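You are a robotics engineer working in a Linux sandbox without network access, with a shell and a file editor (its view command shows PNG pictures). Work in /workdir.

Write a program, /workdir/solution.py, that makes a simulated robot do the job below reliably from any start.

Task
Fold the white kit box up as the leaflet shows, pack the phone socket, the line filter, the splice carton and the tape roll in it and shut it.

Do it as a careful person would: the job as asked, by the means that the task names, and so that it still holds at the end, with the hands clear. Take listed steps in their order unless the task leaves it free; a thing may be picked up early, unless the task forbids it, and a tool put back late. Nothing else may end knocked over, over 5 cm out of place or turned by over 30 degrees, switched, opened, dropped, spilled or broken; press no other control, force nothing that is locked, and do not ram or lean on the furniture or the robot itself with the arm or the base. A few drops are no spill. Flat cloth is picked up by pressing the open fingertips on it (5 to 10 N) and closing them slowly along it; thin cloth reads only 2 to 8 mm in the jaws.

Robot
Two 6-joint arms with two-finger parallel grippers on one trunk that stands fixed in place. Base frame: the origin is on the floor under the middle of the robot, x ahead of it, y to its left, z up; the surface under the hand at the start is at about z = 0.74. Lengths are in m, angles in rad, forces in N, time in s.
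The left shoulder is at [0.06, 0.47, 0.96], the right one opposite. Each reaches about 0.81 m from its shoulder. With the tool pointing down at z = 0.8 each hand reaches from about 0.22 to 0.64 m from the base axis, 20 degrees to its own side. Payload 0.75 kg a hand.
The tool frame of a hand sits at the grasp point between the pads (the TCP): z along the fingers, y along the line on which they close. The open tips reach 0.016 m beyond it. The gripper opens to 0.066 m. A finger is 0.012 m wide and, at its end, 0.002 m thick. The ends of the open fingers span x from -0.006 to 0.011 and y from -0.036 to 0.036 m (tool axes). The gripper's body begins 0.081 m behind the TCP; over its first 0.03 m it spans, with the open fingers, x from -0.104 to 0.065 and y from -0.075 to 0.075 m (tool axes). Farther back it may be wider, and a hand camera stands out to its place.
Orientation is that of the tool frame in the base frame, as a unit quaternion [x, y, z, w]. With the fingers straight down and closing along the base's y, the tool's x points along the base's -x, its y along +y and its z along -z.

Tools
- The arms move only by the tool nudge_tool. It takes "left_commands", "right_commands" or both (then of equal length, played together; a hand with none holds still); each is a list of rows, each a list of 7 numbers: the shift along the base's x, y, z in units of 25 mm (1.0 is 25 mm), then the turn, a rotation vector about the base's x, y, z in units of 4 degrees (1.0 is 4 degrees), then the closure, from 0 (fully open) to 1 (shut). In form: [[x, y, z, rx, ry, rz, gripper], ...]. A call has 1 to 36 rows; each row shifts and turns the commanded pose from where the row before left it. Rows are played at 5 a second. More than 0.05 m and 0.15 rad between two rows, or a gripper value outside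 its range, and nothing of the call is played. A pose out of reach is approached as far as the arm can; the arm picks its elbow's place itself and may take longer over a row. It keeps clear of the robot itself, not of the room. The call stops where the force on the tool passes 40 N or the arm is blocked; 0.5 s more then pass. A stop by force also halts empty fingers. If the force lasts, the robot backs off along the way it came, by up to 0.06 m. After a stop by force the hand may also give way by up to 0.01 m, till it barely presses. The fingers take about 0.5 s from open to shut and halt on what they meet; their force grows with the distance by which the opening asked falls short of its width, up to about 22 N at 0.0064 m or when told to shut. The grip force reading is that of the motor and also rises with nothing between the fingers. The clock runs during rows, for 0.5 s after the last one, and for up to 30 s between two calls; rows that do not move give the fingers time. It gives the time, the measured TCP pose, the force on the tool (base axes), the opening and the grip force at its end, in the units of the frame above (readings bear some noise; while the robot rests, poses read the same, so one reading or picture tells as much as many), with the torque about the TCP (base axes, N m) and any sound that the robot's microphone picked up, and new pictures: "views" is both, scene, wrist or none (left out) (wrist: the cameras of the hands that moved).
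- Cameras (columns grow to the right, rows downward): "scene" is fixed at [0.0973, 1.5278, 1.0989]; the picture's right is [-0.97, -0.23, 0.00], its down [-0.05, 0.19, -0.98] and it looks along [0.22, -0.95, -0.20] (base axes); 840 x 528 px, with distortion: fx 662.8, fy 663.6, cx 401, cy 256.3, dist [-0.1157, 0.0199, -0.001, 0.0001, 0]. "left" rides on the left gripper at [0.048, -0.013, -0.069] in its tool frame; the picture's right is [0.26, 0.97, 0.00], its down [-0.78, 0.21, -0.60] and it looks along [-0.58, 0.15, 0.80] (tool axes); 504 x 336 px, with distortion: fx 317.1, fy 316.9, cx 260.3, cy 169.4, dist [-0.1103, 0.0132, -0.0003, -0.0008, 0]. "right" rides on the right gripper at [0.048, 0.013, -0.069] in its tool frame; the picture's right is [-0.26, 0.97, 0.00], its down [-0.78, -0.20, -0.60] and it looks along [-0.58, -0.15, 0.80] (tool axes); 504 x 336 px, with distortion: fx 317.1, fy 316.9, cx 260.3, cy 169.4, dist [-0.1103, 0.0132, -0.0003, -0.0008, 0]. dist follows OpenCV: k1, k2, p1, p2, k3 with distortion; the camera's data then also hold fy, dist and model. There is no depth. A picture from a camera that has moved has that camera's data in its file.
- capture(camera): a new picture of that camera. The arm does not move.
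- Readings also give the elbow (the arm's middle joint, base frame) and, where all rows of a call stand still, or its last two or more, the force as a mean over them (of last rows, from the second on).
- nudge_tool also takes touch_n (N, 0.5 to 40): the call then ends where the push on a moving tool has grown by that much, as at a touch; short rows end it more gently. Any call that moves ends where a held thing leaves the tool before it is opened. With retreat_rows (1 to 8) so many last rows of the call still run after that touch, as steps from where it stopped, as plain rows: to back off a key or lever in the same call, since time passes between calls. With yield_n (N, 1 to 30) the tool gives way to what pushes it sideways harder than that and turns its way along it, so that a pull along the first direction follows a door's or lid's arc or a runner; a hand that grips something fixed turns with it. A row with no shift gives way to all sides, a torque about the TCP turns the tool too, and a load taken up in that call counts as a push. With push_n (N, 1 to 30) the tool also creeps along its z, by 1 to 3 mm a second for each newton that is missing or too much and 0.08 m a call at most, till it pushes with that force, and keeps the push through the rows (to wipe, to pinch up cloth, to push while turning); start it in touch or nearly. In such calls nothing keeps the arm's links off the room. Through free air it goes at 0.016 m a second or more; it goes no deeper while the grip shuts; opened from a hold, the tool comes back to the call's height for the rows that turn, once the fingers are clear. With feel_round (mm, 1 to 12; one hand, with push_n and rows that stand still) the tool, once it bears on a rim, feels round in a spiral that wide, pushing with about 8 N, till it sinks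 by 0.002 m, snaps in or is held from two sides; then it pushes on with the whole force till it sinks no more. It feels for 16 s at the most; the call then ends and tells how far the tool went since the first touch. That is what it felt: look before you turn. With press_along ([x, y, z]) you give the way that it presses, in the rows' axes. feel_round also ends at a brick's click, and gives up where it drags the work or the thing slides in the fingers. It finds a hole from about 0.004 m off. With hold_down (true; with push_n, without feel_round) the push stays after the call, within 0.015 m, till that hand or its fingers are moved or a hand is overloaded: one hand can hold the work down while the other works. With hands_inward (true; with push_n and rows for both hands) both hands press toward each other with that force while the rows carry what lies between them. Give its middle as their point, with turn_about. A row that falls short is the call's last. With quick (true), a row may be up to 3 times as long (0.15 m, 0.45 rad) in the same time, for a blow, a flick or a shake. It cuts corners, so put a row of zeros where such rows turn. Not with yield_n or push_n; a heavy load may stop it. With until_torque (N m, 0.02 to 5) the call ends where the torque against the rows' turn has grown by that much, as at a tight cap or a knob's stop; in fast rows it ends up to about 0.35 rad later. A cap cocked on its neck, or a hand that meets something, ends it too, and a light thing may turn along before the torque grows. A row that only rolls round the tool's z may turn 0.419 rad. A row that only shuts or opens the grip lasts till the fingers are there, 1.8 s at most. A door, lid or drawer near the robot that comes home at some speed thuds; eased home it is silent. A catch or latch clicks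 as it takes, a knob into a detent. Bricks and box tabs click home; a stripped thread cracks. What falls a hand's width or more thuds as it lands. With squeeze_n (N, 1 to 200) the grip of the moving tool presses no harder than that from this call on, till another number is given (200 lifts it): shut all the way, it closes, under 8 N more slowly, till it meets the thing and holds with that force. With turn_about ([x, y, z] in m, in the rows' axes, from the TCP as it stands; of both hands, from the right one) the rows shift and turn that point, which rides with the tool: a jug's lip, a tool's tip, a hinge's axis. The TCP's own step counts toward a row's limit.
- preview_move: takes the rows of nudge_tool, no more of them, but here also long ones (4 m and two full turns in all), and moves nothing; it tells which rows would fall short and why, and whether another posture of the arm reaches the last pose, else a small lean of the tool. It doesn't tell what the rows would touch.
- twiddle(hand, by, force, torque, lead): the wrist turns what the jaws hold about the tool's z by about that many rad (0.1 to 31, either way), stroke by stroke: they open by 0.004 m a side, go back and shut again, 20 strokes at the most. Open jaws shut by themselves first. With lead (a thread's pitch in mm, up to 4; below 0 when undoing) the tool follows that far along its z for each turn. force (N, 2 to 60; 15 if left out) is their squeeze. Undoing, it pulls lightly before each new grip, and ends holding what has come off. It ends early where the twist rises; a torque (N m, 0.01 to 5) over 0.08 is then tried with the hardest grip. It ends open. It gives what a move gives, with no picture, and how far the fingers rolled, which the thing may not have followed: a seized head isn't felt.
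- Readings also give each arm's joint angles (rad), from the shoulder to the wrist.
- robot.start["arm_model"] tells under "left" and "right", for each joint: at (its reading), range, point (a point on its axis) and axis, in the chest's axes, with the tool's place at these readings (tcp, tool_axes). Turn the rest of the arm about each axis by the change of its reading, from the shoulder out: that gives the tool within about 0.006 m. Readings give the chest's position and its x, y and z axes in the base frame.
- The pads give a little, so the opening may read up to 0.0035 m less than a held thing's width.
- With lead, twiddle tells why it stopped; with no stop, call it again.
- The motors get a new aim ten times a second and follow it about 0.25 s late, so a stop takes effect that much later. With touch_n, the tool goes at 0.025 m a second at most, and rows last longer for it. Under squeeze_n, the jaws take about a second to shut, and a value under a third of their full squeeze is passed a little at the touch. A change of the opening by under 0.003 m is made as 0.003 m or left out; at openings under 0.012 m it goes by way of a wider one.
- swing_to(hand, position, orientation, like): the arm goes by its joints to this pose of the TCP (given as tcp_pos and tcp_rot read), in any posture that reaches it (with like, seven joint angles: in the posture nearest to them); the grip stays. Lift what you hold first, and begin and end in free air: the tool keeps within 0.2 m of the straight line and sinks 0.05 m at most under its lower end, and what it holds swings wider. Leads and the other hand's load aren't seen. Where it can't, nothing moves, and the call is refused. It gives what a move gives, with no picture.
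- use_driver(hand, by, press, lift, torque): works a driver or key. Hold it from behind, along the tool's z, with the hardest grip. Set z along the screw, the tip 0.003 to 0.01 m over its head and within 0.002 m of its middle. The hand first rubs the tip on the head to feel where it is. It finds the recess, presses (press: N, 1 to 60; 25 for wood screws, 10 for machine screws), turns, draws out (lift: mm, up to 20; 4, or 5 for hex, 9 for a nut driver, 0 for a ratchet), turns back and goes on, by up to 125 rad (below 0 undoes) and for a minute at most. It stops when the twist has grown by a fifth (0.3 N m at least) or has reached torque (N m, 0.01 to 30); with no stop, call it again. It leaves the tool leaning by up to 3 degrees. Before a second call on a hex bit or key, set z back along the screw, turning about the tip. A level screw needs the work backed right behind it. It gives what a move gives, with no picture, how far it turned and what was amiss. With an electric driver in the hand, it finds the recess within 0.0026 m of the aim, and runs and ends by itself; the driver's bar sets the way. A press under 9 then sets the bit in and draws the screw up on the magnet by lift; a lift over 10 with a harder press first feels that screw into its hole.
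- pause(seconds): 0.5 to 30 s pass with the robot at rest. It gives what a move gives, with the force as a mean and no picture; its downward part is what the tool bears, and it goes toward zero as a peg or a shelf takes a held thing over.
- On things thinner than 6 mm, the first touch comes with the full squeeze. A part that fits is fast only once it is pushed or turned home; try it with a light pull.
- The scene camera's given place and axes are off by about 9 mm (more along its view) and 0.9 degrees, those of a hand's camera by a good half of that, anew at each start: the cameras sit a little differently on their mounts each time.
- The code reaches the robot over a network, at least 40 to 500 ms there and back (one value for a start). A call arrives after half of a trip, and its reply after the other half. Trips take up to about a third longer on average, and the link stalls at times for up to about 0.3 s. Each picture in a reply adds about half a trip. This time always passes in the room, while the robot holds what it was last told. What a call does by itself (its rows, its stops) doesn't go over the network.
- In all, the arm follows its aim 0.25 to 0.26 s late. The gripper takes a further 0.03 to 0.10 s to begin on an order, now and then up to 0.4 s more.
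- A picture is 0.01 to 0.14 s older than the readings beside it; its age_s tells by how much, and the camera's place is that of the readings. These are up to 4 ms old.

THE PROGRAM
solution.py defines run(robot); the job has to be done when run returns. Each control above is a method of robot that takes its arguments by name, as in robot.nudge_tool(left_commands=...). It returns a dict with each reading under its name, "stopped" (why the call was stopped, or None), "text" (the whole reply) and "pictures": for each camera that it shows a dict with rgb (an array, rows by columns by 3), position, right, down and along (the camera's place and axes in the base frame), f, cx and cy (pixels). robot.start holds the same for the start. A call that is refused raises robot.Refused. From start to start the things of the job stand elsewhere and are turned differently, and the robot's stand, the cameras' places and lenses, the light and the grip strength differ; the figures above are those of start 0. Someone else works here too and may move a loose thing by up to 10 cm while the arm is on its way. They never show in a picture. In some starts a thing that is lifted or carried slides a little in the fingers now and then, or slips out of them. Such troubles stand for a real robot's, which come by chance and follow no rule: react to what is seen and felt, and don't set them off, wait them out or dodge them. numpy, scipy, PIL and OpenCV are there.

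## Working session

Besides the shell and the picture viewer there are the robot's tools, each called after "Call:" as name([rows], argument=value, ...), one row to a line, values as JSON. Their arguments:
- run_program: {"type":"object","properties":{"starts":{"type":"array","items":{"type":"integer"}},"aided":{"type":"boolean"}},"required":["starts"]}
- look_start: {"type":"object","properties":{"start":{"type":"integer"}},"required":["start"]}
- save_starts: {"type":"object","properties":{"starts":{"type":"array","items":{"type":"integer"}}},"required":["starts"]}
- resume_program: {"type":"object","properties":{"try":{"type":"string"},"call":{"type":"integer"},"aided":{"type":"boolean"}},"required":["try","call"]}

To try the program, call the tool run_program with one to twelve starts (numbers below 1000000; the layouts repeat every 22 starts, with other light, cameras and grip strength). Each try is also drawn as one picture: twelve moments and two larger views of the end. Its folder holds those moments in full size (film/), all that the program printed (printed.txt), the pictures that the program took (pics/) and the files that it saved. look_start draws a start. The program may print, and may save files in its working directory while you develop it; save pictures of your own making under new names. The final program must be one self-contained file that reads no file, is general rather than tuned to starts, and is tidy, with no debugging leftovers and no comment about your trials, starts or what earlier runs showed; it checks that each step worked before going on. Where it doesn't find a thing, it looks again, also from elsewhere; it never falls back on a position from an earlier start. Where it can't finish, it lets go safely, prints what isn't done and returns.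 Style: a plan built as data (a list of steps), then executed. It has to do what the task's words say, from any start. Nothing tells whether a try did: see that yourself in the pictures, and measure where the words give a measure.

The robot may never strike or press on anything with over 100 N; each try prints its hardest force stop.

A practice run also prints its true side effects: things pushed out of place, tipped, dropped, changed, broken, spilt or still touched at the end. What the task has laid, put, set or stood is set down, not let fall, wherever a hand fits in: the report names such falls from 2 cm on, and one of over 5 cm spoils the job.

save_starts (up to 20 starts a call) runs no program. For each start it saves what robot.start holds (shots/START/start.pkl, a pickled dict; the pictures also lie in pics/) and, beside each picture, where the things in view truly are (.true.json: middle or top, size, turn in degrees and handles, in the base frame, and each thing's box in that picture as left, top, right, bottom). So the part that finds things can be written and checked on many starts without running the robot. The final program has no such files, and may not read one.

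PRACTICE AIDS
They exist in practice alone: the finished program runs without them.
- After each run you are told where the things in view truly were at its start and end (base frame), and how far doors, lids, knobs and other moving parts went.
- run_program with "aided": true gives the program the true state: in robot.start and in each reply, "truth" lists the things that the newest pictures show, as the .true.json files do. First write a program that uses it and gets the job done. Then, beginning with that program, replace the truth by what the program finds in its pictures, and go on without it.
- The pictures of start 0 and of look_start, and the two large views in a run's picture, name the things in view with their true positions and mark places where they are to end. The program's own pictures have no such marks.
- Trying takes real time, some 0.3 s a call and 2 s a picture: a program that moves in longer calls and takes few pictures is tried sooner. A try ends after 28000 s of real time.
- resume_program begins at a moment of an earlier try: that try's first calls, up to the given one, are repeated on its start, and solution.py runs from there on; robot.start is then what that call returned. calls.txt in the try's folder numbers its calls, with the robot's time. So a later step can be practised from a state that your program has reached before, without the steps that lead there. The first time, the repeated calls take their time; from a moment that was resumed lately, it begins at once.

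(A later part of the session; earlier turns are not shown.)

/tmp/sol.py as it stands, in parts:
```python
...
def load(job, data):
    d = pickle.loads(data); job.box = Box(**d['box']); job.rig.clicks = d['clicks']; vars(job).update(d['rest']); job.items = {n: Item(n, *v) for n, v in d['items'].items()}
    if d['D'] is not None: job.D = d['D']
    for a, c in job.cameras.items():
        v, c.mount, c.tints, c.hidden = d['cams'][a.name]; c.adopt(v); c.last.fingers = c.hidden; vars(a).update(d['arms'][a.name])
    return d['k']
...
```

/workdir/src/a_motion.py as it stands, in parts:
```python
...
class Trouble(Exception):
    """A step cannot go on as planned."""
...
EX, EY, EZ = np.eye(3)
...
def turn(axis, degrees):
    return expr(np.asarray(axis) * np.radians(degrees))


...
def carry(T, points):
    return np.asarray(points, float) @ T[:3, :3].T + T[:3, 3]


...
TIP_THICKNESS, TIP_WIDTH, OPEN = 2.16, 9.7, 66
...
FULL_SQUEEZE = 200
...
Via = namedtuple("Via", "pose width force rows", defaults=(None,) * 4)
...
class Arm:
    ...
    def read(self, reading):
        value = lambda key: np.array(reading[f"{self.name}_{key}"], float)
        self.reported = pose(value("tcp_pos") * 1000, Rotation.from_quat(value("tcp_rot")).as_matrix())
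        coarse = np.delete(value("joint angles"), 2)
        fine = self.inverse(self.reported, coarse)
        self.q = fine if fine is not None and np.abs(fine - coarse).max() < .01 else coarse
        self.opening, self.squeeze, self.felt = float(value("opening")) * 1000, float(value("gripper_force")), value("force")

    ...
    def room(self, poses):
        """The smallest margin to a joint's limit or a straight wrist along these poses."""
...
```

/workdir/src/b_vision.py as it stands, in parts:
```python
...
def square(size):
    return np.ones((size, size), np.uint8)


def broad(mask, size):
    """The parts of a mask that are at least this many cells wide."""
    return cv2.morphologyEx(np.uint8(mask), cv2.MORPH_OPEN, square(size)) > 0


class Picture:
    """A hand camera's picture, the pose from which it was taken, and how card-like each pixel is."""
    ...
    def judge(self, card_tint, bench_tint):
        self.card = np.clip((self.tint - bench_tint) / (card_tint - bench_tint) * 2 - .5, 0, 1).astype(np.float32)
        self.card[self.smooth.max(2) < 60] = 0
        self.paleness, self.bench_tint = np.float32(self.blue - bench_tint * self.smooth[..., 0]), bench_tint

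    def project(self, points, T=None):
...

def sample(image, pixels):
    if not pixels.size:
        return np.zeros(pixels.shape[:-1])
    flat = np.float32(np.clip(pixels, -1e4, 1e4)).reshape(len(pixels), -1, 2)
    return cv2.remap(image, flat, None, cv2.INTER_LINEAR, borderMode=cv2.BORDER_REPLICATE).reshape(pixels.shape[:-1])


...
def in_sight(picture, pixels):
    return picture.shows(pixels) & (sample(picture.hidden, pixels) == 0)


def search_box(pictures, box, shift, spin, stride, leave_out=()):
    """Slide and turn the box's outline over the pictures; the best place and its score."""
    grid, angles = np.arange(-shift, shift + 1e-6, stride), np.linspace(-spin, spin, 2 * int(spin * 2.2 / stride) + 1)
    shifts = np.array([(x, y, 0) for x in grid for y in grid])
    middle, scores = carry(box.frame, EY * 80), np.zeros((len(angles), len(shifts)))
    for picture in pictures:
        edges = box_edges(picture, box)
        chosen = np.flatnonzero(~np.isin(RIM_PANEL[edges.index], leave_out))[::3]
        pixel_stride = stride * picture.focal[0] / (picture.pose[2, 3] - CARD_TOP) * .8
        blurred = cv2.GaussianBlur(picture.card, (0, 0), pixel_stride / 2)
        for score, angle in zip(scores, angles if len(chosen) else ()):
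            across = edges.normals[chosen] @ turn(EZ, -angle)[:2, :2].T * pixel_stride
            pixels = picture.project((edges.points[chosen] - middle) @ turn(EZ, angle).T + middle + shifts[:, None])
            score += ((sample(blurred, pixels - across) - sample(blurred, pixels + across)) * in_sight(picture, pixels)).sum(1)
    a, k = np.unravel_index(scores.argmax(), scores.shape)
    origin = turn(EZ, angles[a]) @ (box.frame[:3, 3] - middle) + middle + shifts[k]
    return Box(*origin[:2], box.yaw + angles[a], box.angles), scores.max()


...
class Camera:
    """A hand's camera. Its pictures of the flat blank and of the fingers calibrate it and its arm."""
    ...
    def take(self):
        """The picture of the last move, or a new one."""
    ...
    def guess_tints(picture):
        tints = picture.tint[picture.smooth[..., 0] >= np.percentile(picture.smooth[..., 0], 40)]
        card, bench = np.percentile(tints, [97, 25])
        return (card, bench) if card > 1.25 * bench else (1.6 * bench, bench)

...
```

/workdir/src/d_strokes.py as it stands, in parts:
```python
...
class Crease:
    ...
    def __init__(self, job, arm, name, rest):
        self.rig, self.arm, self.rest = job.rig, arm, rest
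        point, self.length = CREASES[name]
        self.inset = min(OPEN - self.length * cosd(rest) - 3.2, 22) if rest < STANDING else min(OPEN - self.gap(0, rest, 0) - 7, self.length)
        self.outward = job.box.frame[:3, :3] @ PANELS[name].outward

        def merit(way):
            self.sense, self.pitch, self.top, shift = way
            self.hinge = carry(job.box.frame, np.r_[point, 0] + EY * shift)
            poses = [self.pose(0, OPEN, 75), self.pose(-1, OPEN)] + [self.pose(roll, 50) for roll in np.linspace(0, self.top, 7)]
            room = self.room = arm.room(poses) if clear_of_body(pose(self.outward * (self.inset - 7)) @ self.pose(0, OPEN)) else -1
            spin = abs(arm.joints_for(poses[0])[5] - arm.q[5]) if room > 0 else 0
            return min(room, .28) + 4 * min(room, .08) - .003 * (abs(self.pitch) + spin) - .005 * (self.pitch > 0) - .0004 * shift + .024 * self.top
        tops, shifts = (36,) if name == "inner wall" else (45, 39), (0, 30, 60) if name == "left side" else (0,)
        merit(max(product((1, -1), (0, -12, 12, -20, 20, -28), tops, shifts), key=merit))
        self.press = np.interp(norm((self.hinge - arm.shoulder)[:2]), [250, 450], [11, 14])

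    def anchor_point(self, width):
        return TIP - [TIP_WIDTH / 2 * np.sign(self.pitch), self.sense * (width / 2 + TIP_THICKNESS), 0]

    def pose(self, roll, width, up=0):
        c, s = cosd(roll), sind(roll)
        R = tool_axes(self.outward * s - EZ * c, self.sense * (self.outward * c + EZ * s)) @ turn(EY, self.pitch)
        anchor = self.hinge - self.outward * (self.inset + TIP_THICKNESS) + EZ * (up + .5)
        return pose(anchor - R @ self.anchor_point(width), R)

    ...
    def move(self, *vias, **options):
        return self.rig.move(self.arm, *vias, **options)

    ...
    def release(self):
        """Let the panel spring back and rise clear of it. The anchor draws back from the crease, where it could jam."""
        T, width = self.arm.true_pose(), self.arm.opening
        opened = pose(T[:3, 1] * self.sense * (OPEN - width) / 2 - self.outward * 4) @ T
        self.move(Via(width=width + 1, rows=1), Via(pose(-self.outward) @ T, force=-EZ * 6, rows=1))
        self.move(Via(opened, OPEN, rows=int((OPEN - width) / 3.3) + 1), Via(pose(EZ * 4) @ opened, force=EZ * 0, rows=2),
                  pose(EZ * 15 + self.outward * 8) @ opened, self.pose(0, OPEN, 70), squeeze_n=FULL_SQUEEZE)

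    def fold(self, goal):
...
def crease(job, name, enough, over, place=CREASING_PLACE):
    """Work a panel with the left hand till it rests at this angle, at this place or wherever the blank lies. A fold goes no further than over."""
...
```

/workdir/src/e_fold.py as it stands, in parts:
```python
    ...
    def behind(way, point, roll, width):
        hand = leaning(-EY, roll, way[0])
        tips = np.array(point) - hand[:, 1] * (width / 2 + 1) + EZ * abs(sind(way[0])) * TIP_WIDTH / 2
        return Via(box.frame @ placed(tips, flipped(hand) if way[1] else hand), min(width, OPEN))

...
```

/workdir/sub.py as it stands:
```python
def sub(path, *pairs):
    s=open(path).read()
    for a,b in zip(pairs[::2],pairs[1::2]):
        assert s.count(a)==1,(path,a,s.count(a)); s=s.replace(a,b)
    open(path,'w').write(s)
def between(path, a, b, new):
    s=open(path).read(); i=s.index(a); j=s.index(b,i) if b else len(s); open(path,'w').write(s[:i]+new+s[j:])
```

View /workdir/v/a.png

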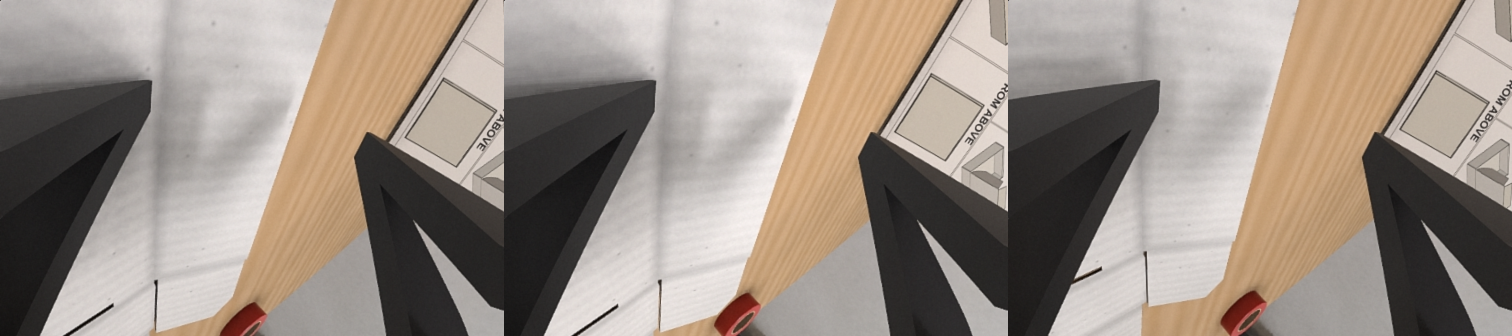

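```bash
cd /workdir && sed -n 330,642p src/b_vision.py
```

```text
        return ((picture.project(edges.points + self.motions[:, edges.index], T) - edges.pixels) * edges.normals).sum(-1).T

    def doubts(self, information):
        """What stays uncertain, as mm at the box's edges."""
        return np.sqrt(np.diag(inv(self.known + information))) * self.wanted

    def promise(self, picture, T=None):
        """The information to be had from a picture like this one, taken from this pose."""
        edges = box_edges(picture, self.box, T, cuts=True)
        J = self.slopes(picture, edges, T)[picture.shows(edges.pixels, 15) & (sample(picture.fingers, edges.pixels) == 0)]
        return J.T @ J * TRUST


Fit = namedtuple("Fit", "box share score doubt")
TRUST = .12    # the weight of an edge point, per px squared; neighbours err alike


def fit_box(pictures, box, loose, leave_out=()):
    """Refine the box's place and angles on its edges."""
    free = Freedom(box, loose)
    x = np.zeros(len(free.known))
    for reach in (7, 3.5, 2):
        parts = []
        for picture in pictures:
            edges = box_edges(picture, free.varied(x), cuts=True)
            used = in_sight(picture, edges.pixels) & ~np.isin(RIM_PANEL[edges.index], leave_out)
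            parts.append((np.nan_to_num(-match_box(picture, edges, reach), nan=99)[used], free.slopes(picture, edges)[used]))
        e, J = map(np.concatenate, zip(*parts))
        for scale in np.geomspace(reach / 2, reach / 3, 8):
            weighted = J.T / (1 + (e / scale) ** 2) ** 2 * TRUST
            step = -np.linalg.solve(weighted @ J + free.known, weighted @ e + free.known @ x)
            x, e = x + step, e + J @ step
    close = (np.abs(e) < 1.3).sum()
    return Fit(free.varied(x), close / max(len(e), 40), close - .4 * len(e), free.doubts(weighted @ J).max())


def locate_box(pictures, box, loose):
    """Fit the box near where it was or, failing that, farther off. loose gives the range of angles of the panels that may have moved."""
    unsure = [member for name in loose for member in family(name)]
    fits, tried = [], []
    for slack in (0, 18, 50, 130):
        if slack > 18 and max(fit.share for fit in fits) > .85:
            break
        start = search_box(pictures, box, slack, slack / 4, 10, unsure)[0] if slack > 18 else box
        start = search_box(pictures, start, 18, 4, 3, unsure)[0] if slack else box
        start = fit_box(pictures, start, {}, unsure).box
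        if all(norm(start.rim()[0] - other, axis=1).max() > 2 for other in tried):
            tried.append(start.rim()[0])
            start, lead = best_angles(pictures, start, loose)
            fit = fit_box(pictures, start, loose)
            fits.append(fit._replace(doubt=max(fit.doubt, 3 / (lead + .1))))
    return max(fits, key=lambda fit: fit.score)


# ---------------------------------------------------------------- the things to pack

BENCH = CARD_TOP - CARD
SIZES = {"phone socket": (55, 55, 24), "line filter": (60, 40, 22), "splice carton": (70, 45, 25), "tape roll": (54, 54, 19)}
GRID = np.stack([*np.mgrid[230:770:3, -420:930:3], np.zeros((180, 450))], -1)    # the bench, seen from above


class Item:
    """One of the things to pack, lying flat."""

    def __init__(self, name, x, y, yaw):
        self.name, self.x, self.y, self.yaw = name, x, y, yaw
        self.length, self.width, self.height = SIZES[name]
        self.round = name == "tape roll"

    @property
    def frame(self):
        return pose([self.x, self.y, BENCH], about_z(np.radians(self.yaw)))

    def rim(self):
        """Points round its foot and the directions that lead off it, in its own axes."""
        if self.round:
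            outward = np.array([[cosd(a), sind(a), 0] for a in range(0, 360, 9)])
            return outward * self.width / 2, outward
        return rim_samples(np.array([[1, -1], [1, 1], [-1, 1], [-1, -1]]) * [self.length, self.width] / 2, 5)

    def points(self):
        """Points all over its top."""
        rim = self.rim()[0]
        return carry(self.frame, np.concatenate([rim * scale for scale in np.linspace(.1, 1, 8)]) + EZ * self.height)


def colour_of(picture, name):
    """How much each pixel looks like this thing, from 0 to about 1."""
    red, green, blue = cv2.split(picture.smooth + 1)
    if name == "phone socket":
        return np.float32(blue / picture.level * 3)
    if name == "line filter":
        return np.float32(np.clip((.62 - red / picture.level) / .25, 0, 1))
    likeness = (red / green - 1.65) / .6 if name == "tape roll" else (.8 - blue / red / picture.bench_tint) / .25 * (green > .62 * red)
    return np.float32(np.clip(likeness, 0, 1) * (red > 25))


def likely_places(picture, name, colour, count=6):
    """The bench points over which the picture has a spot of this thing's colour and size; for the socket, its jack."""
    pixels = picture.project(GRID + EZ * (BENCH + SIZES[name][2]))
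    seen = np.float32(picture.shows(pixels) & (sample(picture.fingers, pixels) == 0))
    blurred = lambda image, size: cv2.GaussianBlur(sample(image, pixels) * seen, (0, 0), size / 3)
    white = blurred(picture.card * (picture.blue > .6 * picture.level), 13)
    if name == "phone socket":
        spots = (1 - blurred(np.float32(picture.blue > .72 * cv2.dilate(picture.blue, square(25))), 4)) * (white - .45) * 3 * seen
    elif name == "splice carton":
        spots = blurred(colour, 22) * white * 2
    else:
        spots = blurred(colour, 17) - blurred(colour, 40)
    tops = np.argwhere((spots == cv2.dilate(spots, square(13))) & (spots > .04))
    return [GRID[tuple(top)] for top in sorted(tops, key=lambda top: -spots[tuple(top)])[:count]]


def search_item(picture, colour, item, shift, spin, steps):
    """Slide and turn a thing's outline over the picture; the best place and the mean contrast along its outline."""
    grid = np.linspace(-shift, shift, steps)
    shifts = np.array([(x, y, 0) for x in grid for y in grid])[:, None]
    rim, off_rim = item.rim()
    best, across = (-np.inf, item), max(1.8, shift / steps * 2)
    for yaw in [item.yaw] if item.round else item.yaw + np.linspace(-spin, spin, 2 * steps + 1):
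        T = Item(item.name, item.x, item.y, yaw).frame
        points, outward = carry(T, rim), off_rim @ T[:3, :3].T
        side_shows = (((picture.pose[:3, 3] - points) * outward).sum(1) > 0) & (item.name != "phone socket")
        points[~side_shows, 2] += item.height
        inner, outer = (picture.project(points + shifts + outward * s) for s in (-across, across))
        seen = picture.shows(outer) & (sample(picture.fingers, outer) == 0)
        score = (np.tanh(1.5 * (sample(colour, inner) - sample(colour, outer))) * seen).mean(1)
        k = score.argmax()
        if score[k] > best[0]:
            best = (score[k], Item(item.name, item.x + shifts[k, 0, 0], item.y + shifts[k, 0, 1], yaw))
    return best[1], best[0]


def find_item(picture, name, known=None):
    """The thing as the picture shows it, or None, and how clearly. It is readily believed to be where it was known to be."""
    colour, found = colour_of(picture, name), [(None, 0)]
    if known:
        item, score = search_item(picture, colour, known, 4, 6, 9)
        found.append((item, score + .2))
    for x, y, _ in likely_places(picture, name, colour):
        item = search_item(picture, colour, Item(name, x, y, 0), *((8, 45, 9) if name == "phone socket" else (33, 90, 17)))[0]
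        found.append(search_item(picture, colour, item, 3, 6, 7))
    return max(found, key=lambda pair: pair[1])


def bare_bench(picture):
    """Where on the grid the picture shows nothing but the bench."""
    pixels = picture.project(GRID + EZ * BENCH)
    return broad(in_sight(picture, pixels) & (np.abs(sample(picture.tint, pixels) / picture.bench_tint - 1) < .15), 3)


# ---------------------------------------------------------------- calibration

# Three edges of a finger (tool axes, y from its inner face), each with a point beside it on the finger.
FINGER_EDGES = np.array([[(8.11, 2.16, 15.26), (16.07, 19.76, -25)], [(8.11, 0, 15.26), (-1.64, 0, 15.26)],
                         [(-1.64, 0, 15.26), (-16.43, 4.04, -25)]])
# Spreads of the joint offsets and of the errors of the camera's mount, the arm's base and the tool.
SPREADS = np.r_[.015, .015, .015, .06, .04, .05, [5] * 3, [.007] * 3, [8] * 3, [.012] * 3, .4, .4, .8, [.001] * 3]


def finger_samples():
    points, along, outward = [], [], []
    for s in (1, -1):
        for (a, b), ts in zip(FINGER_EDGES, (np.linspace(.08, 1, 10), np.linspace(.15, .85, 6), np.linspace(.08, 1, 10))):
            for t in ts:
                p = a + (b - a) * t
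                points.append((p + EY * OPEN / 2) * [1, s, 1])
                along.append(unit(b - a) * [1, s, 1])
                outward.append(unit(p - [0, 3, -5]) * [1, s, 1])
    return np.array(points), np.array(along), np.array(outward)


class Camera:
    """A hand's camera. Its pictures of the flat blank and of the fingers calibrate it and its arm."""

    def __init__(self, rig, arm):
        self.rig, self.arm, self.rng = rig, arm, np.random.default_rng(1)
        self.last = Picture(rig.robot.start["pictures"][arm.name], arm)
        self.mount = self.last.mount
        self.forget()

    def forget(self):
        self.views, self.fingers, self.tints, self.hidden = [], None, None, None
        self.adopt(np.zeros(24))

    def pose_at(self, q, values=None):
        offsets, mount, base, tool = (self.values if values is None else values).reshape(4, 6)
        return twist(base) @ self.arm.forward(q + offsets) @ twist(tool) @ twist(mount) @ self.mount

    def take(self):
        """The picture of the last move, or a new one."""
        name = self.arm.name
        shot = self.rig.reply.get("pictures", {}).pop(name, None) or self.rig.robot.capture(camera=name)["pictures"][name]
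        picture = self.last = Picture(shot, self.arm)
        picture.pose = self.pose_at(picture.q)
        picture.fingers = picture.dark if self.hidden is None else self.hidden
        picture.hidden = picture.dark | picture.fingers
        picture.judge(*(self.tints or self.guess_tints(picture)))
        return picture

    @staticmethod
    def guess_tints(picture):
        tints = picture.tint[picture.smooth[..., 0] >= np.percentile(picture.smooth[..., 0], 40)]
        card, bench = np.percentile(tints, [97, 25])
        return (card, bench) if card > 1.25 * bench else (1.6 * bench, bench)

    def aim(self, target, distance, R):
        """The tool pose with these axes from which the camera sees the target in its middle."""
        T = pose(R=R) @ self.mount
        return pose(np.asarray(target) - T[:3, 2] * distance - T[:3, 3], R)

    def add_view(self, picture, box, slack):
        """Fit the camera's pose to the flat blank's outline. Returns whether it fits."""
        T = box.frame @ inv(search_box([picture], box, slack, slack / 6, max(3, slack / 10))[0].frame) @ picture.pose
        for reach in (16, 12, 8, 5, 3, 2):
            points, pixels, normals = box_edges(picture, box, T)[2:5]
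            found, good = find_edges(picture.blue if reach < 8 else picture.paleness, pixels, normals, reach, 14)
            good &= picture.shows(pixels) & in_sight(picture, found)
            if good.sum() < 60:
                return False
            errors = lambda x: ((picture.project(points[good], T @ twist(x)) - found[good]) * normals[good]).sum(1)
            fit = least_squares(lambda x: np.r_[errors(x), x[:3] / 50, x[3:] * 5], np.zeros(6),
                                loss="cauchy", f_scale=reach / 4, x_scale=[1] * 3 + [.003] * 3)
            T = T @ twist(fit.x)
        expected = in_sight(picture, pixels).sum()
        if (np.abs(fit.fun[:-6]) < .7).sum() < max(50, .65 * expected):
            return False
        weight = np.linalg.cholesky(fit.jac.T @ fit.jac).T
        self.views.append((picture, inv(box.frame) @ T, weight))
        inner, outer = (np.median(sample(picture.tint, pixels[good] + s * normals[good])) for s in (-6, 6))
        self.tints = (inner, outer) if self.tints is None else tuple(.7 * np.array(self.tints) + .3 * np.array([inner, outer]))
        return True

    def find_fingers(self):
        """Against the brightest background of all views, find the fingers' edges and mask them."""
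        picture = self.views[0][0]
        red = np.sort([view[0].smooth[..., 0] for view in self.views], 0)[-2]
        self.hidden = cv2.dilate((red < .55 * np.median(red)).astype(np.uint8), square(9))
        points, along, outward = finger_samples()
        x = np.zeros(6)
        for reach in (30, 15, 6, 3, 2):
            pixels, normals = image_normals(picture, points, along, outward, twist(x) @ self.mount)
            found, good = find_edges(-red, pixels, normals, reach, 25)
            good &= picture.shows(found)

            def errors(x, p=points[good], f=found[good], n=normals[good]):
                return ((picture.project(p, twist(x) @ self.mount) - f) * n).sum(1)
            x = least_squares(lambda x: np.r_[errors(x), x / SPREADS[6:12] / 4], x, loss="soft_l1",
                              f_scale=reach / 4, x_scale=SPREADS[6:12]).x
        self.fingers = errors

    def adjust(self, box, free_box):
        """Find the errors that explain all views, and with free_box the blank's place too."""
        def errors(x):
            frame = box.but(*x[24:] * free_box).frame
            parts = [x[:24] / SPREADS, x[24:] / 200]
            for picture, seen, weight in self.views:
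                D = inv(frame @ seen) @ self.pose_at(picture.q, x[:24])
                parts.append(weight @ np.r_[D[:3, 3], cv2.Rodrigues(D[:3, :3])[0].ravel()] * 1.2)
            if self.fingers:
                parts.append(self.fingers(x[6:12]) * 3)
            return np.concatenate(parts)
        fit = least_squares(errors, np.r_[self.values, 0, 0, 0], x_scale=np.r_[SPREADS, 10, 10, 1], loss="soft_l1", f_scale=3)
        self.adopt(fit.x[:24])
        self.misfits = norm(fit.fun[27:27 + 6 * len(self.views)].reshape(-1, 6), axis=1)
        box = box.but(*fit.x[24:] * free_box)
        if len(self.views) > 5 and self.misfits.max() > max(12, 4 * np.median(self.misfits)):
            del self.views[self.misfits.argmax()]
            return self.adjust(box, free_box)
        return box

    def adopt(self, values):
        self.values = np.array(values)
        offsets, _, base, tool = self.values.reshape(4, 6)
        self.arm.offsets, self.arm.base, self.arm.tool = offsets, twist(base), twist(tool)

    def align(self, box, T):
        """Shift the frame along the bench, the box with it, till it agrees with the robot's own readings at this pose."""
        shift = (self.arm.forward(self.arm.solve(T)) - T)[:2, 3]
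        self.adopt(self.values + np.r_[np.zeros(12), shift, np.zeros(10)])
        return box.but(*shift)

    def viewpoints(self, frame, extent, distances, floor, count):
        """Joint angles from which the camera looks down at points within this extent of a frame's origin."""
        arm, options = self.arm, []
        for _ in range(8000):
            tilt, nod, spin, *offset = self.rng.uniform(-1, 1, 6)
            R = turn(EX, 40 * tilt) @ turn(EY, 35 * nod) @ turn(EZ, 140 * spin) @ DOWN
            if (R @ self.mount[:3, 2])[2] > -.72:
                continue
            T = self.aim(carry(frame, np.multiply(offset, [*extent, 0])), self.rng.uniform(*distances), R)
            x, _, z = T[:3, 3]
            if 270 < x < 490 and 270 < x - 130 * R[0, 2] < 490 and z > floor and arm.room([T]) > .25:
                q = arm.joints_for(T)
                options += [q] * int(abs(q[3]) < 1.3 and abs(q[5]) < 2.6)
            if len(options) == count:
                break
        return options

    def plan_views(self, box, count):
        """Poses over the blank that tell most about the errors, in a short order."""
        options, gains = self.viewpoints(box.frame @ pose(EY * 60), (50, 210), (230, 400), BENCH + 100, 120), []
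        for q in options:
            C = inv(self.pose_at(q))
            moved = [C @ self.pose_at(q, self.values + d) for d in np.diag(SPREADS) * .01]
            J = np.array([np.r_[D[:3, 3] / .5, logr(D[:3, :3]) / .0015] for D in moved]).T * 100
            gains.append(J.T @ J)
        known, chosen = np.eye(24), []
        while len(chosen) < min(count, len(options)):
            k = max(set(range(len(options))) - set(chosen), key=lambda k: np.linalg.slogdet(known + gains[k])[1])
            known = known + gains[k]
            chosen.append(k)
        return sorted((options[k] for k in chosen), key=lambda q: q[5] * np.sign(-self.arm.q[5] + 1e-9))
```

```bash
cd /workdir && cat sub.py && python3 - <<'E'
from sub import *
sub('src/b_vision.py','''def sample(image, pixels):
''','''def card_shift(before, after):
    """By how many pixels the outline of the card has moved between two pictures, on its stiller half."""
    hidden = cv2.dilate(before.hidden | after.hidden, square(9)) > 0
    masks = [np.uint8(broad(picture.card > .5, 15)) for picture in (before, after)]
    outlines = [mask > cv2.erode(mask, square(3)) for mask in masks]
    shifts = cv2.distanceTransform(np.uint8(~outlines[1]), cv2.DIST_L2, 5)[outlines[0] & ~hidden]
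    return np.percentile(shifts, 30) if len(shifts) > 100 else np.inf


def sample(image, pixels):
''')
sub('src/d_strokes.py','''        self.rig, self.arm, self.rest = job.rig, arm, rest
''','''        self.rig, self.arm, self.camera, self.rest = job.rig, arm, job.cameras[arm], rest
''')
sub('src/d_strokes.py','''        self.move(Via(opened, OPEN, rows=int((OPEN - width) / 3.3) + 1), Via(pose(EZ * 4) @ opened, force=EZ * 0, rows=2),
                  pose(EZ * 15 + self.outward * 8) @ opened, self.pose(0, OPEN, 70), squeeze_n=FULL_SQUEEZE)
''','''        self.move(Via(opened, OPEN, rows=int((OPEN - width) / 3.3) + 1), squeeze_n=FULL_SQUEEZE)
        for swing in (12, 12, 16, 16):
            if self.rises_alone(opened):
                return self.move(self.pose(0, OPEN, 70))
            self.rock(opened, swing)
        raise Trouble("the blank clings to a finger")

    def rises_alone(self, T):
        """Rise a little from this pose. Returns whether the blank stayed behind."""
        self.move(Via(pose(EZ * 4) @ T, force=EZ * 0, rows=2), pose(EZ * 15 + self.outward * 8) @ T, views="wrist")
        low = self.camera.take()
        self.move(pose(EZ * 40 + self.outward * 8) @ T, views="wrist")
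        return card_shift(low, self.camera.take()) > 3

    def rock(self, T, swing):
        """Set the blank down again and work the anchor out of the crease."""
        anchor = carry(T, self.anchor_point(OPEN))
        turns = [turn(self.outward, angle) for angle in swing * np.array([1, -1, 1, -1, 0])]
        poses = [pose(anchor - R @ anchor, R) @ T for R in turns]
        self.move(pose(EZ * 2) @ T, Via(), Via(T, force=-EZ * 6, rows=2), step=10)
        self.move(*[Via(U, force=-EZ * 10, rows=4) for U in poses if self.arm.room([U]) > .04], may_stop=True)
''')
E
cat > t20.py <<'E'
import sys,pickle,json,glob,numpy as np
src=''.join(open(f).read() for f in sorted(glob.glob('src/[a-c]_*.py'))); exec(src)
from PIL import Image
def pic(run,n):
    j=json.load(open(f'runs/{run}/pics/{n}_left.json')); j['rgb']=np.array(Image.open(f'runs/{run}/pics/{n}_left.png').convert('RGB'))
    class A: q=np.zeros(6); reported=np.eye(4)
    p=Picture(j,A); p.hidden=p.dark; p.judge(*Camera.guess_tints(p)); return p
P={n:pic('065_start117',n) for n in sorted(int(f.split('/')[-1][:3]) for f in glob.glob('runs/065_start117/pics/1[78]*_left.png'))}
print(list(P))
for a in P:
    print(a,[round(float(card_shift(P[a],P[b])),1) for b in P])
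E
python3 t20.py
```

```text
def sub(path, *pairs):
    s=open(path).read()
    for a,b in zip(pairs[::2],pairs[1::2]):
        assert s.count(a)==1,(path,a,s.count(a)); s=s.replace(a,b)
    open(path,'w').write(s)
def between(path, a, b, new):
    s=open(path).read(); i=s.index(a); j=s.index(b,i) if b else len(s); open(path,'w').write(s[:i]+new+s[j:])
[179, 180, 183]
179 [0.0, 1.4, 16.4]
180 [1.4, 0.0, 1.0]
183 [15.4, 1.0, 0.0]
```

```bash
cd /workdir && python3 - <<'E'
from sub import *
between('src/b_vision.py','def card_shift(','def sample(image','')
sub('src/b_vision.py','''def search_box(pictures,''','''def card_follows(before, after, middle):
    """Whether the card round this point of the bench has moved with the camera between two pictures."""
    points = middle + np.stack([*np.mgrid[-110:111:1.5, -110:111:1.5], np.zeros((148, 148))], -1)
    then, now = before.project(points), after.project(points)
    if_left, if_carried, seen = (sample(picture.card, pixels) > .5 for picture, pixels in ((before, then), (before, now), (after, now)))
    telling = (if_left != if_carried) & in_sight(before, then) & in_sight(before, now) & in_sight(after, now)
    return (seen == if_carried)[telling].sum() > .55 * telling.sum() + 20


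def search_box(pictures,''')
sub('src/d_strokes.py','return card_shift(low, self.camera.take()) > 3','return not card_follows(low, self.camera.take(), self.hinge)')
E
cat > t20.py <<'E'
import sys,pickle,json,glob,numpy as np
src=''.join(open(f).read() for f in sorted(glob.glob('src/[a-c]_*.py'))); exec(src.replace("    return (seen == if_carried)[telling].sum() >","    print((seen == if_carried)[telling].sum(), telling.sum())\n    return (seen == if_carried)[telling].sum() >"))
from PIL import Image
def pic(run,n):
    j=json.load(open(f'runs/{run}/pics/{n}_left.json')); j['rgb']=np.array(Image.open(f'runs/{run}/pics/{n}_left.png').convert('RGB'))
    class A: q=np.zeros(6); reported=np.eye(4)
    p=Picture(j,A); p.hidden=p.dark; p.judge(*Camera.guess_tints(p)); return p
P={n:pic('065_start117',n) for n in (179,180,183)}
for n,p in P.items(): print(n,p.pose[:3,3].round())
T=P[179].pose; m=T[:3,3]+T[:3,2]*110; m[2]=741.6; print(m)
for b in (180,183): print(card_follows(P[179],P[b],m))
E
python3 t20.py; cat src/z_dev.py
```

```text
179 [421. 223. 822.]
180 [420. 225. 839.]
183 [419. 225. 840.]
[495.33723787 159.28265115 741.6       ]
1776 2000
True
18 1950
False


import os, pickle, time, traceback
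OUT = open('out.txt', 'w')
_m = re.search(r'(\d+)_start(\d+)', os.getcwd())
RUN, START = (int(_m[1]), int(_m[2])) if _m else (0, int(os.environ.get('START', 14)))
def say(*a): print(*a, file=OUT, flush=True)
def r1(v, n=1): return np.round(np.asarray(v, float), n).tolist()
AB = {'left side':'LS','right side':'RS','left front ear':'LFE','right front ear':'RFE','left back ear':'LBE','right back ear':'RBE','front wall':'FW','wall top':'WT','inner wall':'IW','back wall':'BW','lid':'LID','left lid wing':'LW','right lid wing':'RW','lid flap':'FL'}
class Log:
    def __init__(s, robot):
        s.r = robot; s.start = robot.start; s.Refused = robot.Refused; s.log = [('start', {}, dict(robot.start, pictures=dict(robot.start.get('pictures', {}))))]; s.truth = {}; s.take(robot.start)
    def hook(s, n, k, r): pass
    def take(s, r):
        if 'truth' in r: s.truth = {t['name'].replace('white kit box ', '').replace('white kit box', 'box'): t for t in r['truth']}
    def __getattr__(s, n):
        f = getattr(s.r, n)
        def g(**k):
            r = f(**k); s.log.append((n, k, dict(r, pictures=dict(r.get('pictures') or {})))); s.take(r); s.hook(n, k, r)
            if n == 'nudge_tool':
                x = [l for l in r['text'].split('\n') if l and not l.startswith(('left_', 'right_', 'time', 'chest', 'left joints', 'right joints', 'stops so', 'picture')) and '.png' not in l]
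                if x: say('   !', OFFSET + len(s.log) - 1, re.sub(r'\(the readings.*?\)', '', ' '.join(x))[:130])
            return r
        return g
def true_box(job):
    th = job.rig.robot.truth
    if 'box' not in th: return None
    if 'back wall' not in th and 'lid' in th:
        p = (np.array(th['lid']['pivot']) - th['box']['centre']) * 1000; p = turn(EZ, -th['box']['yaw']) @ p; th['back wall'] = dict(now=np.degrees(np.arctan2(p[2], p[1] - 94.6)), pivot=None)
    if 'lid' not in th and 'lid flap' in th:
        p = (np.array(th['lid flap']['pivot']) - th['box']['centre']) * 1000; p = turn(EZ, -th['box']['yaw']) @ p - EY * 94.6; lid = np.degrees(np.arccos(np.clip((p[1:] @ p[1:] - 52.1 ** 2 - 182 ** 2) / (2 * 52.1 * 182), -1, 1))) * (norm(p[1:]) < 230)
        th['lid'] = dict(now=lid, pivot=None); th.setdefault('back wall', dict(now=np.degrees(np.arctan2(p[2], p[1]) - np.arctan2(182 * sind(lid), 52.1 + 182 * cosd(lid))), pivot=None))
    b = th['box']; flat = lambda *n: all(k in th and abs(th[k]['now']) < 2 for k in n)
    ref = {'left side': (-91, 0), 'right side': (91, 0), 'front wall': (0, -94.5), 'back wall': (0, 94.6)}
    if flat('front wall'): ref['wall top'] = (0, -146.6)
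    if flat('back wall'): ref['lid'] = (0, 146.7)
    a = np.array([(0, 0)] + [v for k, v in ref.items() if k in th and th[k]['pivot'] is not None]); c = np.array([b['centre'][:2]] + [th[k]['pivot'][:2] for k in ref if k in th and th[k]['pivot'] is not None]) * 1000
    yaw = np.degrees(np.angle((((c - c.mean(0)) @ [1, 1j]) * ((a - a.mean(0)) @ [1, -1j])).sum())) if len(a) > 2 else b['yaw']
    return Box(*(c.mean(0) - turn(EZ, yaw)[:2, :2] @ a.mean(0)), yaw, {k: th[k]['now'] if k in th and k != 'floor' else job.box.angles[k] for k in PANELS})
TRACE = open('trace.txt', 'w'); STATES = {}; OFFSET = 0; FAKE = os.environ.get('FAKE'); RESUME = None; STOP = None; SNAP = ()
import sys
def angles_text(th, only=None): return ' '.join(f"{v}{th[k]['now']:.0f}" for k, v in AB.items() if k in th and abs(th[k]['now']) > 1.5 and (not only or k in only))
def call_no(job): return OFFSET + len(job.rig.robot.log) - 1
def box_error(job):
    b = true_box(job) if job.box else None
    if b is None or not hasattr(job, 'D'): return b, ''
    E = inv(job.box.frame) @ job.D @ b.frame; th = job.rig.robot.truth
    return b, f"{E[0,3]:.1f},{E[1,3]:.1f},{heading(E):.1f}" + (f" tilt{th['box']['tilt']}" if th['box']['tilt'] > 1 else '')
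def trace(job, n, k, r):
    if 'left_tcp_pos' not in r or job.box is None: return
    f = sys._getframe(2); names = []
    while f and len(names) < 2:
        if f.f_code.co_name not in ('g', 'call', 'play', 'move', 'hook', '<lambda>', 'travel', 'wrapped'): names.append(f'{f.f_code.co_name}:{f.f_lineno}')
        f = f.f_back
    t = f"c{call_no(job)} t{r['time_s']:.0f} {' '.join(names)}"; B = inv(job.box.frame)
    for a in job.rig.arms.values():
        if a.name + '_commands' in k or k.get('hand') == a.name:
            a.read(r); t += f" {a.name[0]}{str([round(v) for v in carry(B @ a.true_pose(), TIP)]).replace(' ', '')}e{str([round(v) for v in a.miss()]).replace(' ', '')} w{a.opening:.1f}/{a.width:.0f} g{a.squeeze:.0f} F{norm(a.felt):.0f}"
    if 'transfer' in t or 'set_down' in t:
        for a in job.rig.arms.values():
            for nm in SIZES:
                th = job.rig.robot.truth.get(nm)
                if th and hasattr(job, 'D') and a.name + '_commands' in k:
                    p = carry(job.D, np.array(th['centre']) * 1000); d = p - carry(a.true_pose(), TIP)
                    if norm(d) < 60: t += f" {nm[:4]}{str([round(v) for v in d]).replace(' ', '')}t{th.get('tilt')}"
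    print(t, '|', box_error(job)[1], angles_text(job.rig.robot.truth), file=TRACE, flush=True)
_locate, _look, _note, _plan, _calibrate = locate_box, Job.look, Job.note_item, plan_transfer, calibrate
def locate_box(pictures, box, loose):
    job = JOB; before = job.box; f = _locate(pictures, box, loose); job.box = f.box
    b, e = box_error(job); job.box = before; th = job.rig.robot.truth
    keep(job, pictures[-1], 'look', prior=vars(box), loose=dict(loose), n=len(pictures))
    say(f"  look c{call_no(job)}" + '+' * (len(pictures) - 1), f"{f.share:.2f} d{f.doubt:.1f}", e, *[f"{AB[n]}{f.box.angles[n]:.0f}" + (f"/{th[n]['now'] + (th['inner wall']['now'] if n == 'wall top' and 'inner wall' in th else 0):.0f}" if n in th else '') for n in loose])
    return f
LOOKS = []; SEEN = []
def keep(job, picture, kind, **more):
    c = next(c for c in job.cameras.values() if c.last is picture); b = true_box(job) if hasattr(job, 'D') else None; th = job.rig.robot.truth
    if b: F = job.D @ b.frame; b = dict(x=F[0, 3], y=F[1, 3], yaw=heading(F), angles=b.angles)
    items = {n: (*carry(job.D, np.array(th[n]['centre']) * 1000), th[n]['yaw'] + heading(job.D), th[n].get('tilt')) for n in SIZES if n in th and hasattr(job, 'D')}
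    LOOKS.append(dict(kind=kind, call=call_no(job), hand=c.arm.name, rgb=picture.rgb, focal=picture.focal, centre=picture.centre, dist=picture.dist, pose=picture.pose, q=picture.q,
                      fingers=picture.fingers, tints=c.tints, true=b, seen=[k for k in PANELS if k in th], items=items, box=vars(job.box), known={n: (i.x, i.y, i.yaw) for n, i in job.items.items()}, **more))
def note_item(job, picture, name):
    if not LOOKS or LOOKS[-1]['rgb'] is not picture.rgb: keep(job, picture, 'item', name=name, who=sys._getframe(1).f_code.co_name)
    old = dict(job.items); r = _note(job, picture, name); th = job.rig.robot.truth
    if name in th and hasattr(job, 'D'):
        c = carry(job.D, np.array(th[name]['centre']) * 1000); t = Item(name, c[0], c[1], th[name]['yaw'] + heading(job.D)); px = picture.project(t.points()); vis = (picture.shows(px) & (sample(picture.fingers, px) == 0)).mean()
        if r: i = job.items[name]; say(f"  see c{call_no(job)} {name[:6]} {i.x:.0f},{i.y:.0f} e{np.hypot(i.x - t.x, i.y - t.y):.0f},{0 if i.round else (i.yaw - t.yaw + 45) % 90 - 45:.0f}")
        elif vis > .9: say(f"  MISS c{call_no(job)} {name[:6]} {t.x:.0f},{t.y:.0f}")
    elif r: i = job.items[name]; say(f"  see c{call_no(job)} {name[:6]} {i.x:.0f},{i.y:.0f}")
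    return r
Job.note_item = note_item
def plan_transfer(job, arm, item, places, tilt):
    t = time.time(); m = _plan(job, arm, item, places, tilt)
    say(f"  plan {arm.name[0]} {item.name[:6]} n{len(places)}", f"tilt{np.degrees(np.arccos(-m.pose[2, 2])):.0f} skew{m.item.yaw - item.yaw:.0f} -> {m.goal.x:.0f},{m.goal.y:.0f}" if m else None, f't{time.time() - t:.0f}' * (time.time() - t > 3)); return m
ARM_KEYS = ('command', 'aim', 'width', 'force', 'drift', 'bias', 'adrift')
def dump(job, k):
    return pickle.dumps(dict(k=k, arms={n: {k: getattr(a, k) for k in ARM_KEYS} for n, a in job.rig.arms.items()}, box=job.box and vars(job.box), clicks=job.rig.clicks, D=getattr(job, 'D', None),
        cams={a.name: (c.values, c.mount, c.tints, c.hidden) for a, c in job.cameras.items()}, items={n: (i.x, i.y, i.yaw) for n, i in job.items.items()}, rest=dict(bench_end=job.bench_end, lost=job.lost, bare=job.bare, searched=job.searched, stirred=job.stirred, unsure=job.unsure, attempt=job.attempt)))
def load(job, data):
    d = pickle.loads(data); job.box = Box(**d['box']); job.rig.clicks = d['clicks']; vars(job).update(d['rest']); job.items = {n: Item(n, *v) for n, v in d['items'].items()}
    if d['D'] is not None: job.D = d['D']
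    for a, c in job.cameras.items():
        v, c.mount, c.tints, c.hidden = d['cams'][a.name]; c.adopt(v); c.last.fingers = c.hidden; vars(a).update(d['arms'][a.name])
    return d['k']
def logged(k, step):
    def work(job, *a):
        if job.box: STATES[call_no(job)] = dump(job, k)
        if job.attempt == 0: say(f"# {k} {step.goal} c{call_no(job)} t{job.rig.reply['time_s']:.0f}")
        if STOP is not None and k >= STOP: raise KeyboardInterrupt
        try: r = step.work(job, *a)
        except Trouble as e:
            say(f'  TROUBLE c{call_no(job)}', str(e)[:50]); SEEN.append((k, str(e)[:18]))
            if SEEN.count(SEEN[-1]) > 2: raise KeyboardInterrupt
            raise
        if k == 0 and true_box(job): job.D = job.box.frame @ inv(true_box(job).frame)
        if step.work is calibrate: c = job.cameras[job.rig.arms[a[0]]]; say('  cal', len(c.views), r1(c.misfits, 0))
        if r and k in SNAP: job.rig.robot.capture(camera='scene')
        return r
    return step._replace(work=work)
_run, _init = run, Job.__init__
def run(robot):
    global OFFSET
    L = Log(robot); t = time.time(); PLAN[:] = [logged(k, s) for k, s in enumerate(PLAN)]
    if RESUME: OFFSET = RESUME[1]; L.start = dict(robot.start, pictures=pickle.load(open(f'/workdir/runs/{RESUME[0]:03d}_start{START}/first.pkl', 'rb')))
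    pickle.dump(L.start['pictures'], open('first.pkl', 'wb'))
    def init(job, robot):
        global JOB
        JOB = job; _init(job, robot); L.hook = lambda n, k, r: trace(job, n, k, r)
        if RESUME:
            for c in job.cameras.values(): c.last.rgb = c.last.rgb
            del PLAN[:load(job, pickle.load(open(f'/workdir/runs/{RESUME[0]:03d}_start{START}/states.pkl', 'rb'))[RESUME[1]])]
    Job.__init__ = init
    try: _run(L)
    except KeyboardInterrupt: pass
    except Exception: say(traceback.format_exc()[-900:])
    finally: pickle.dump(LOOKS, open('looks.pkl', 'wb')); pickle.dump(STATES, open('states.pkl', 'wb')); pickle.dump(L.log, open('log.pkl', 'wb')); say('real', round(time.time() - t), 'sim', JOB.rig.reply.get('time_s'), '|', angles_text(L.truth))
```

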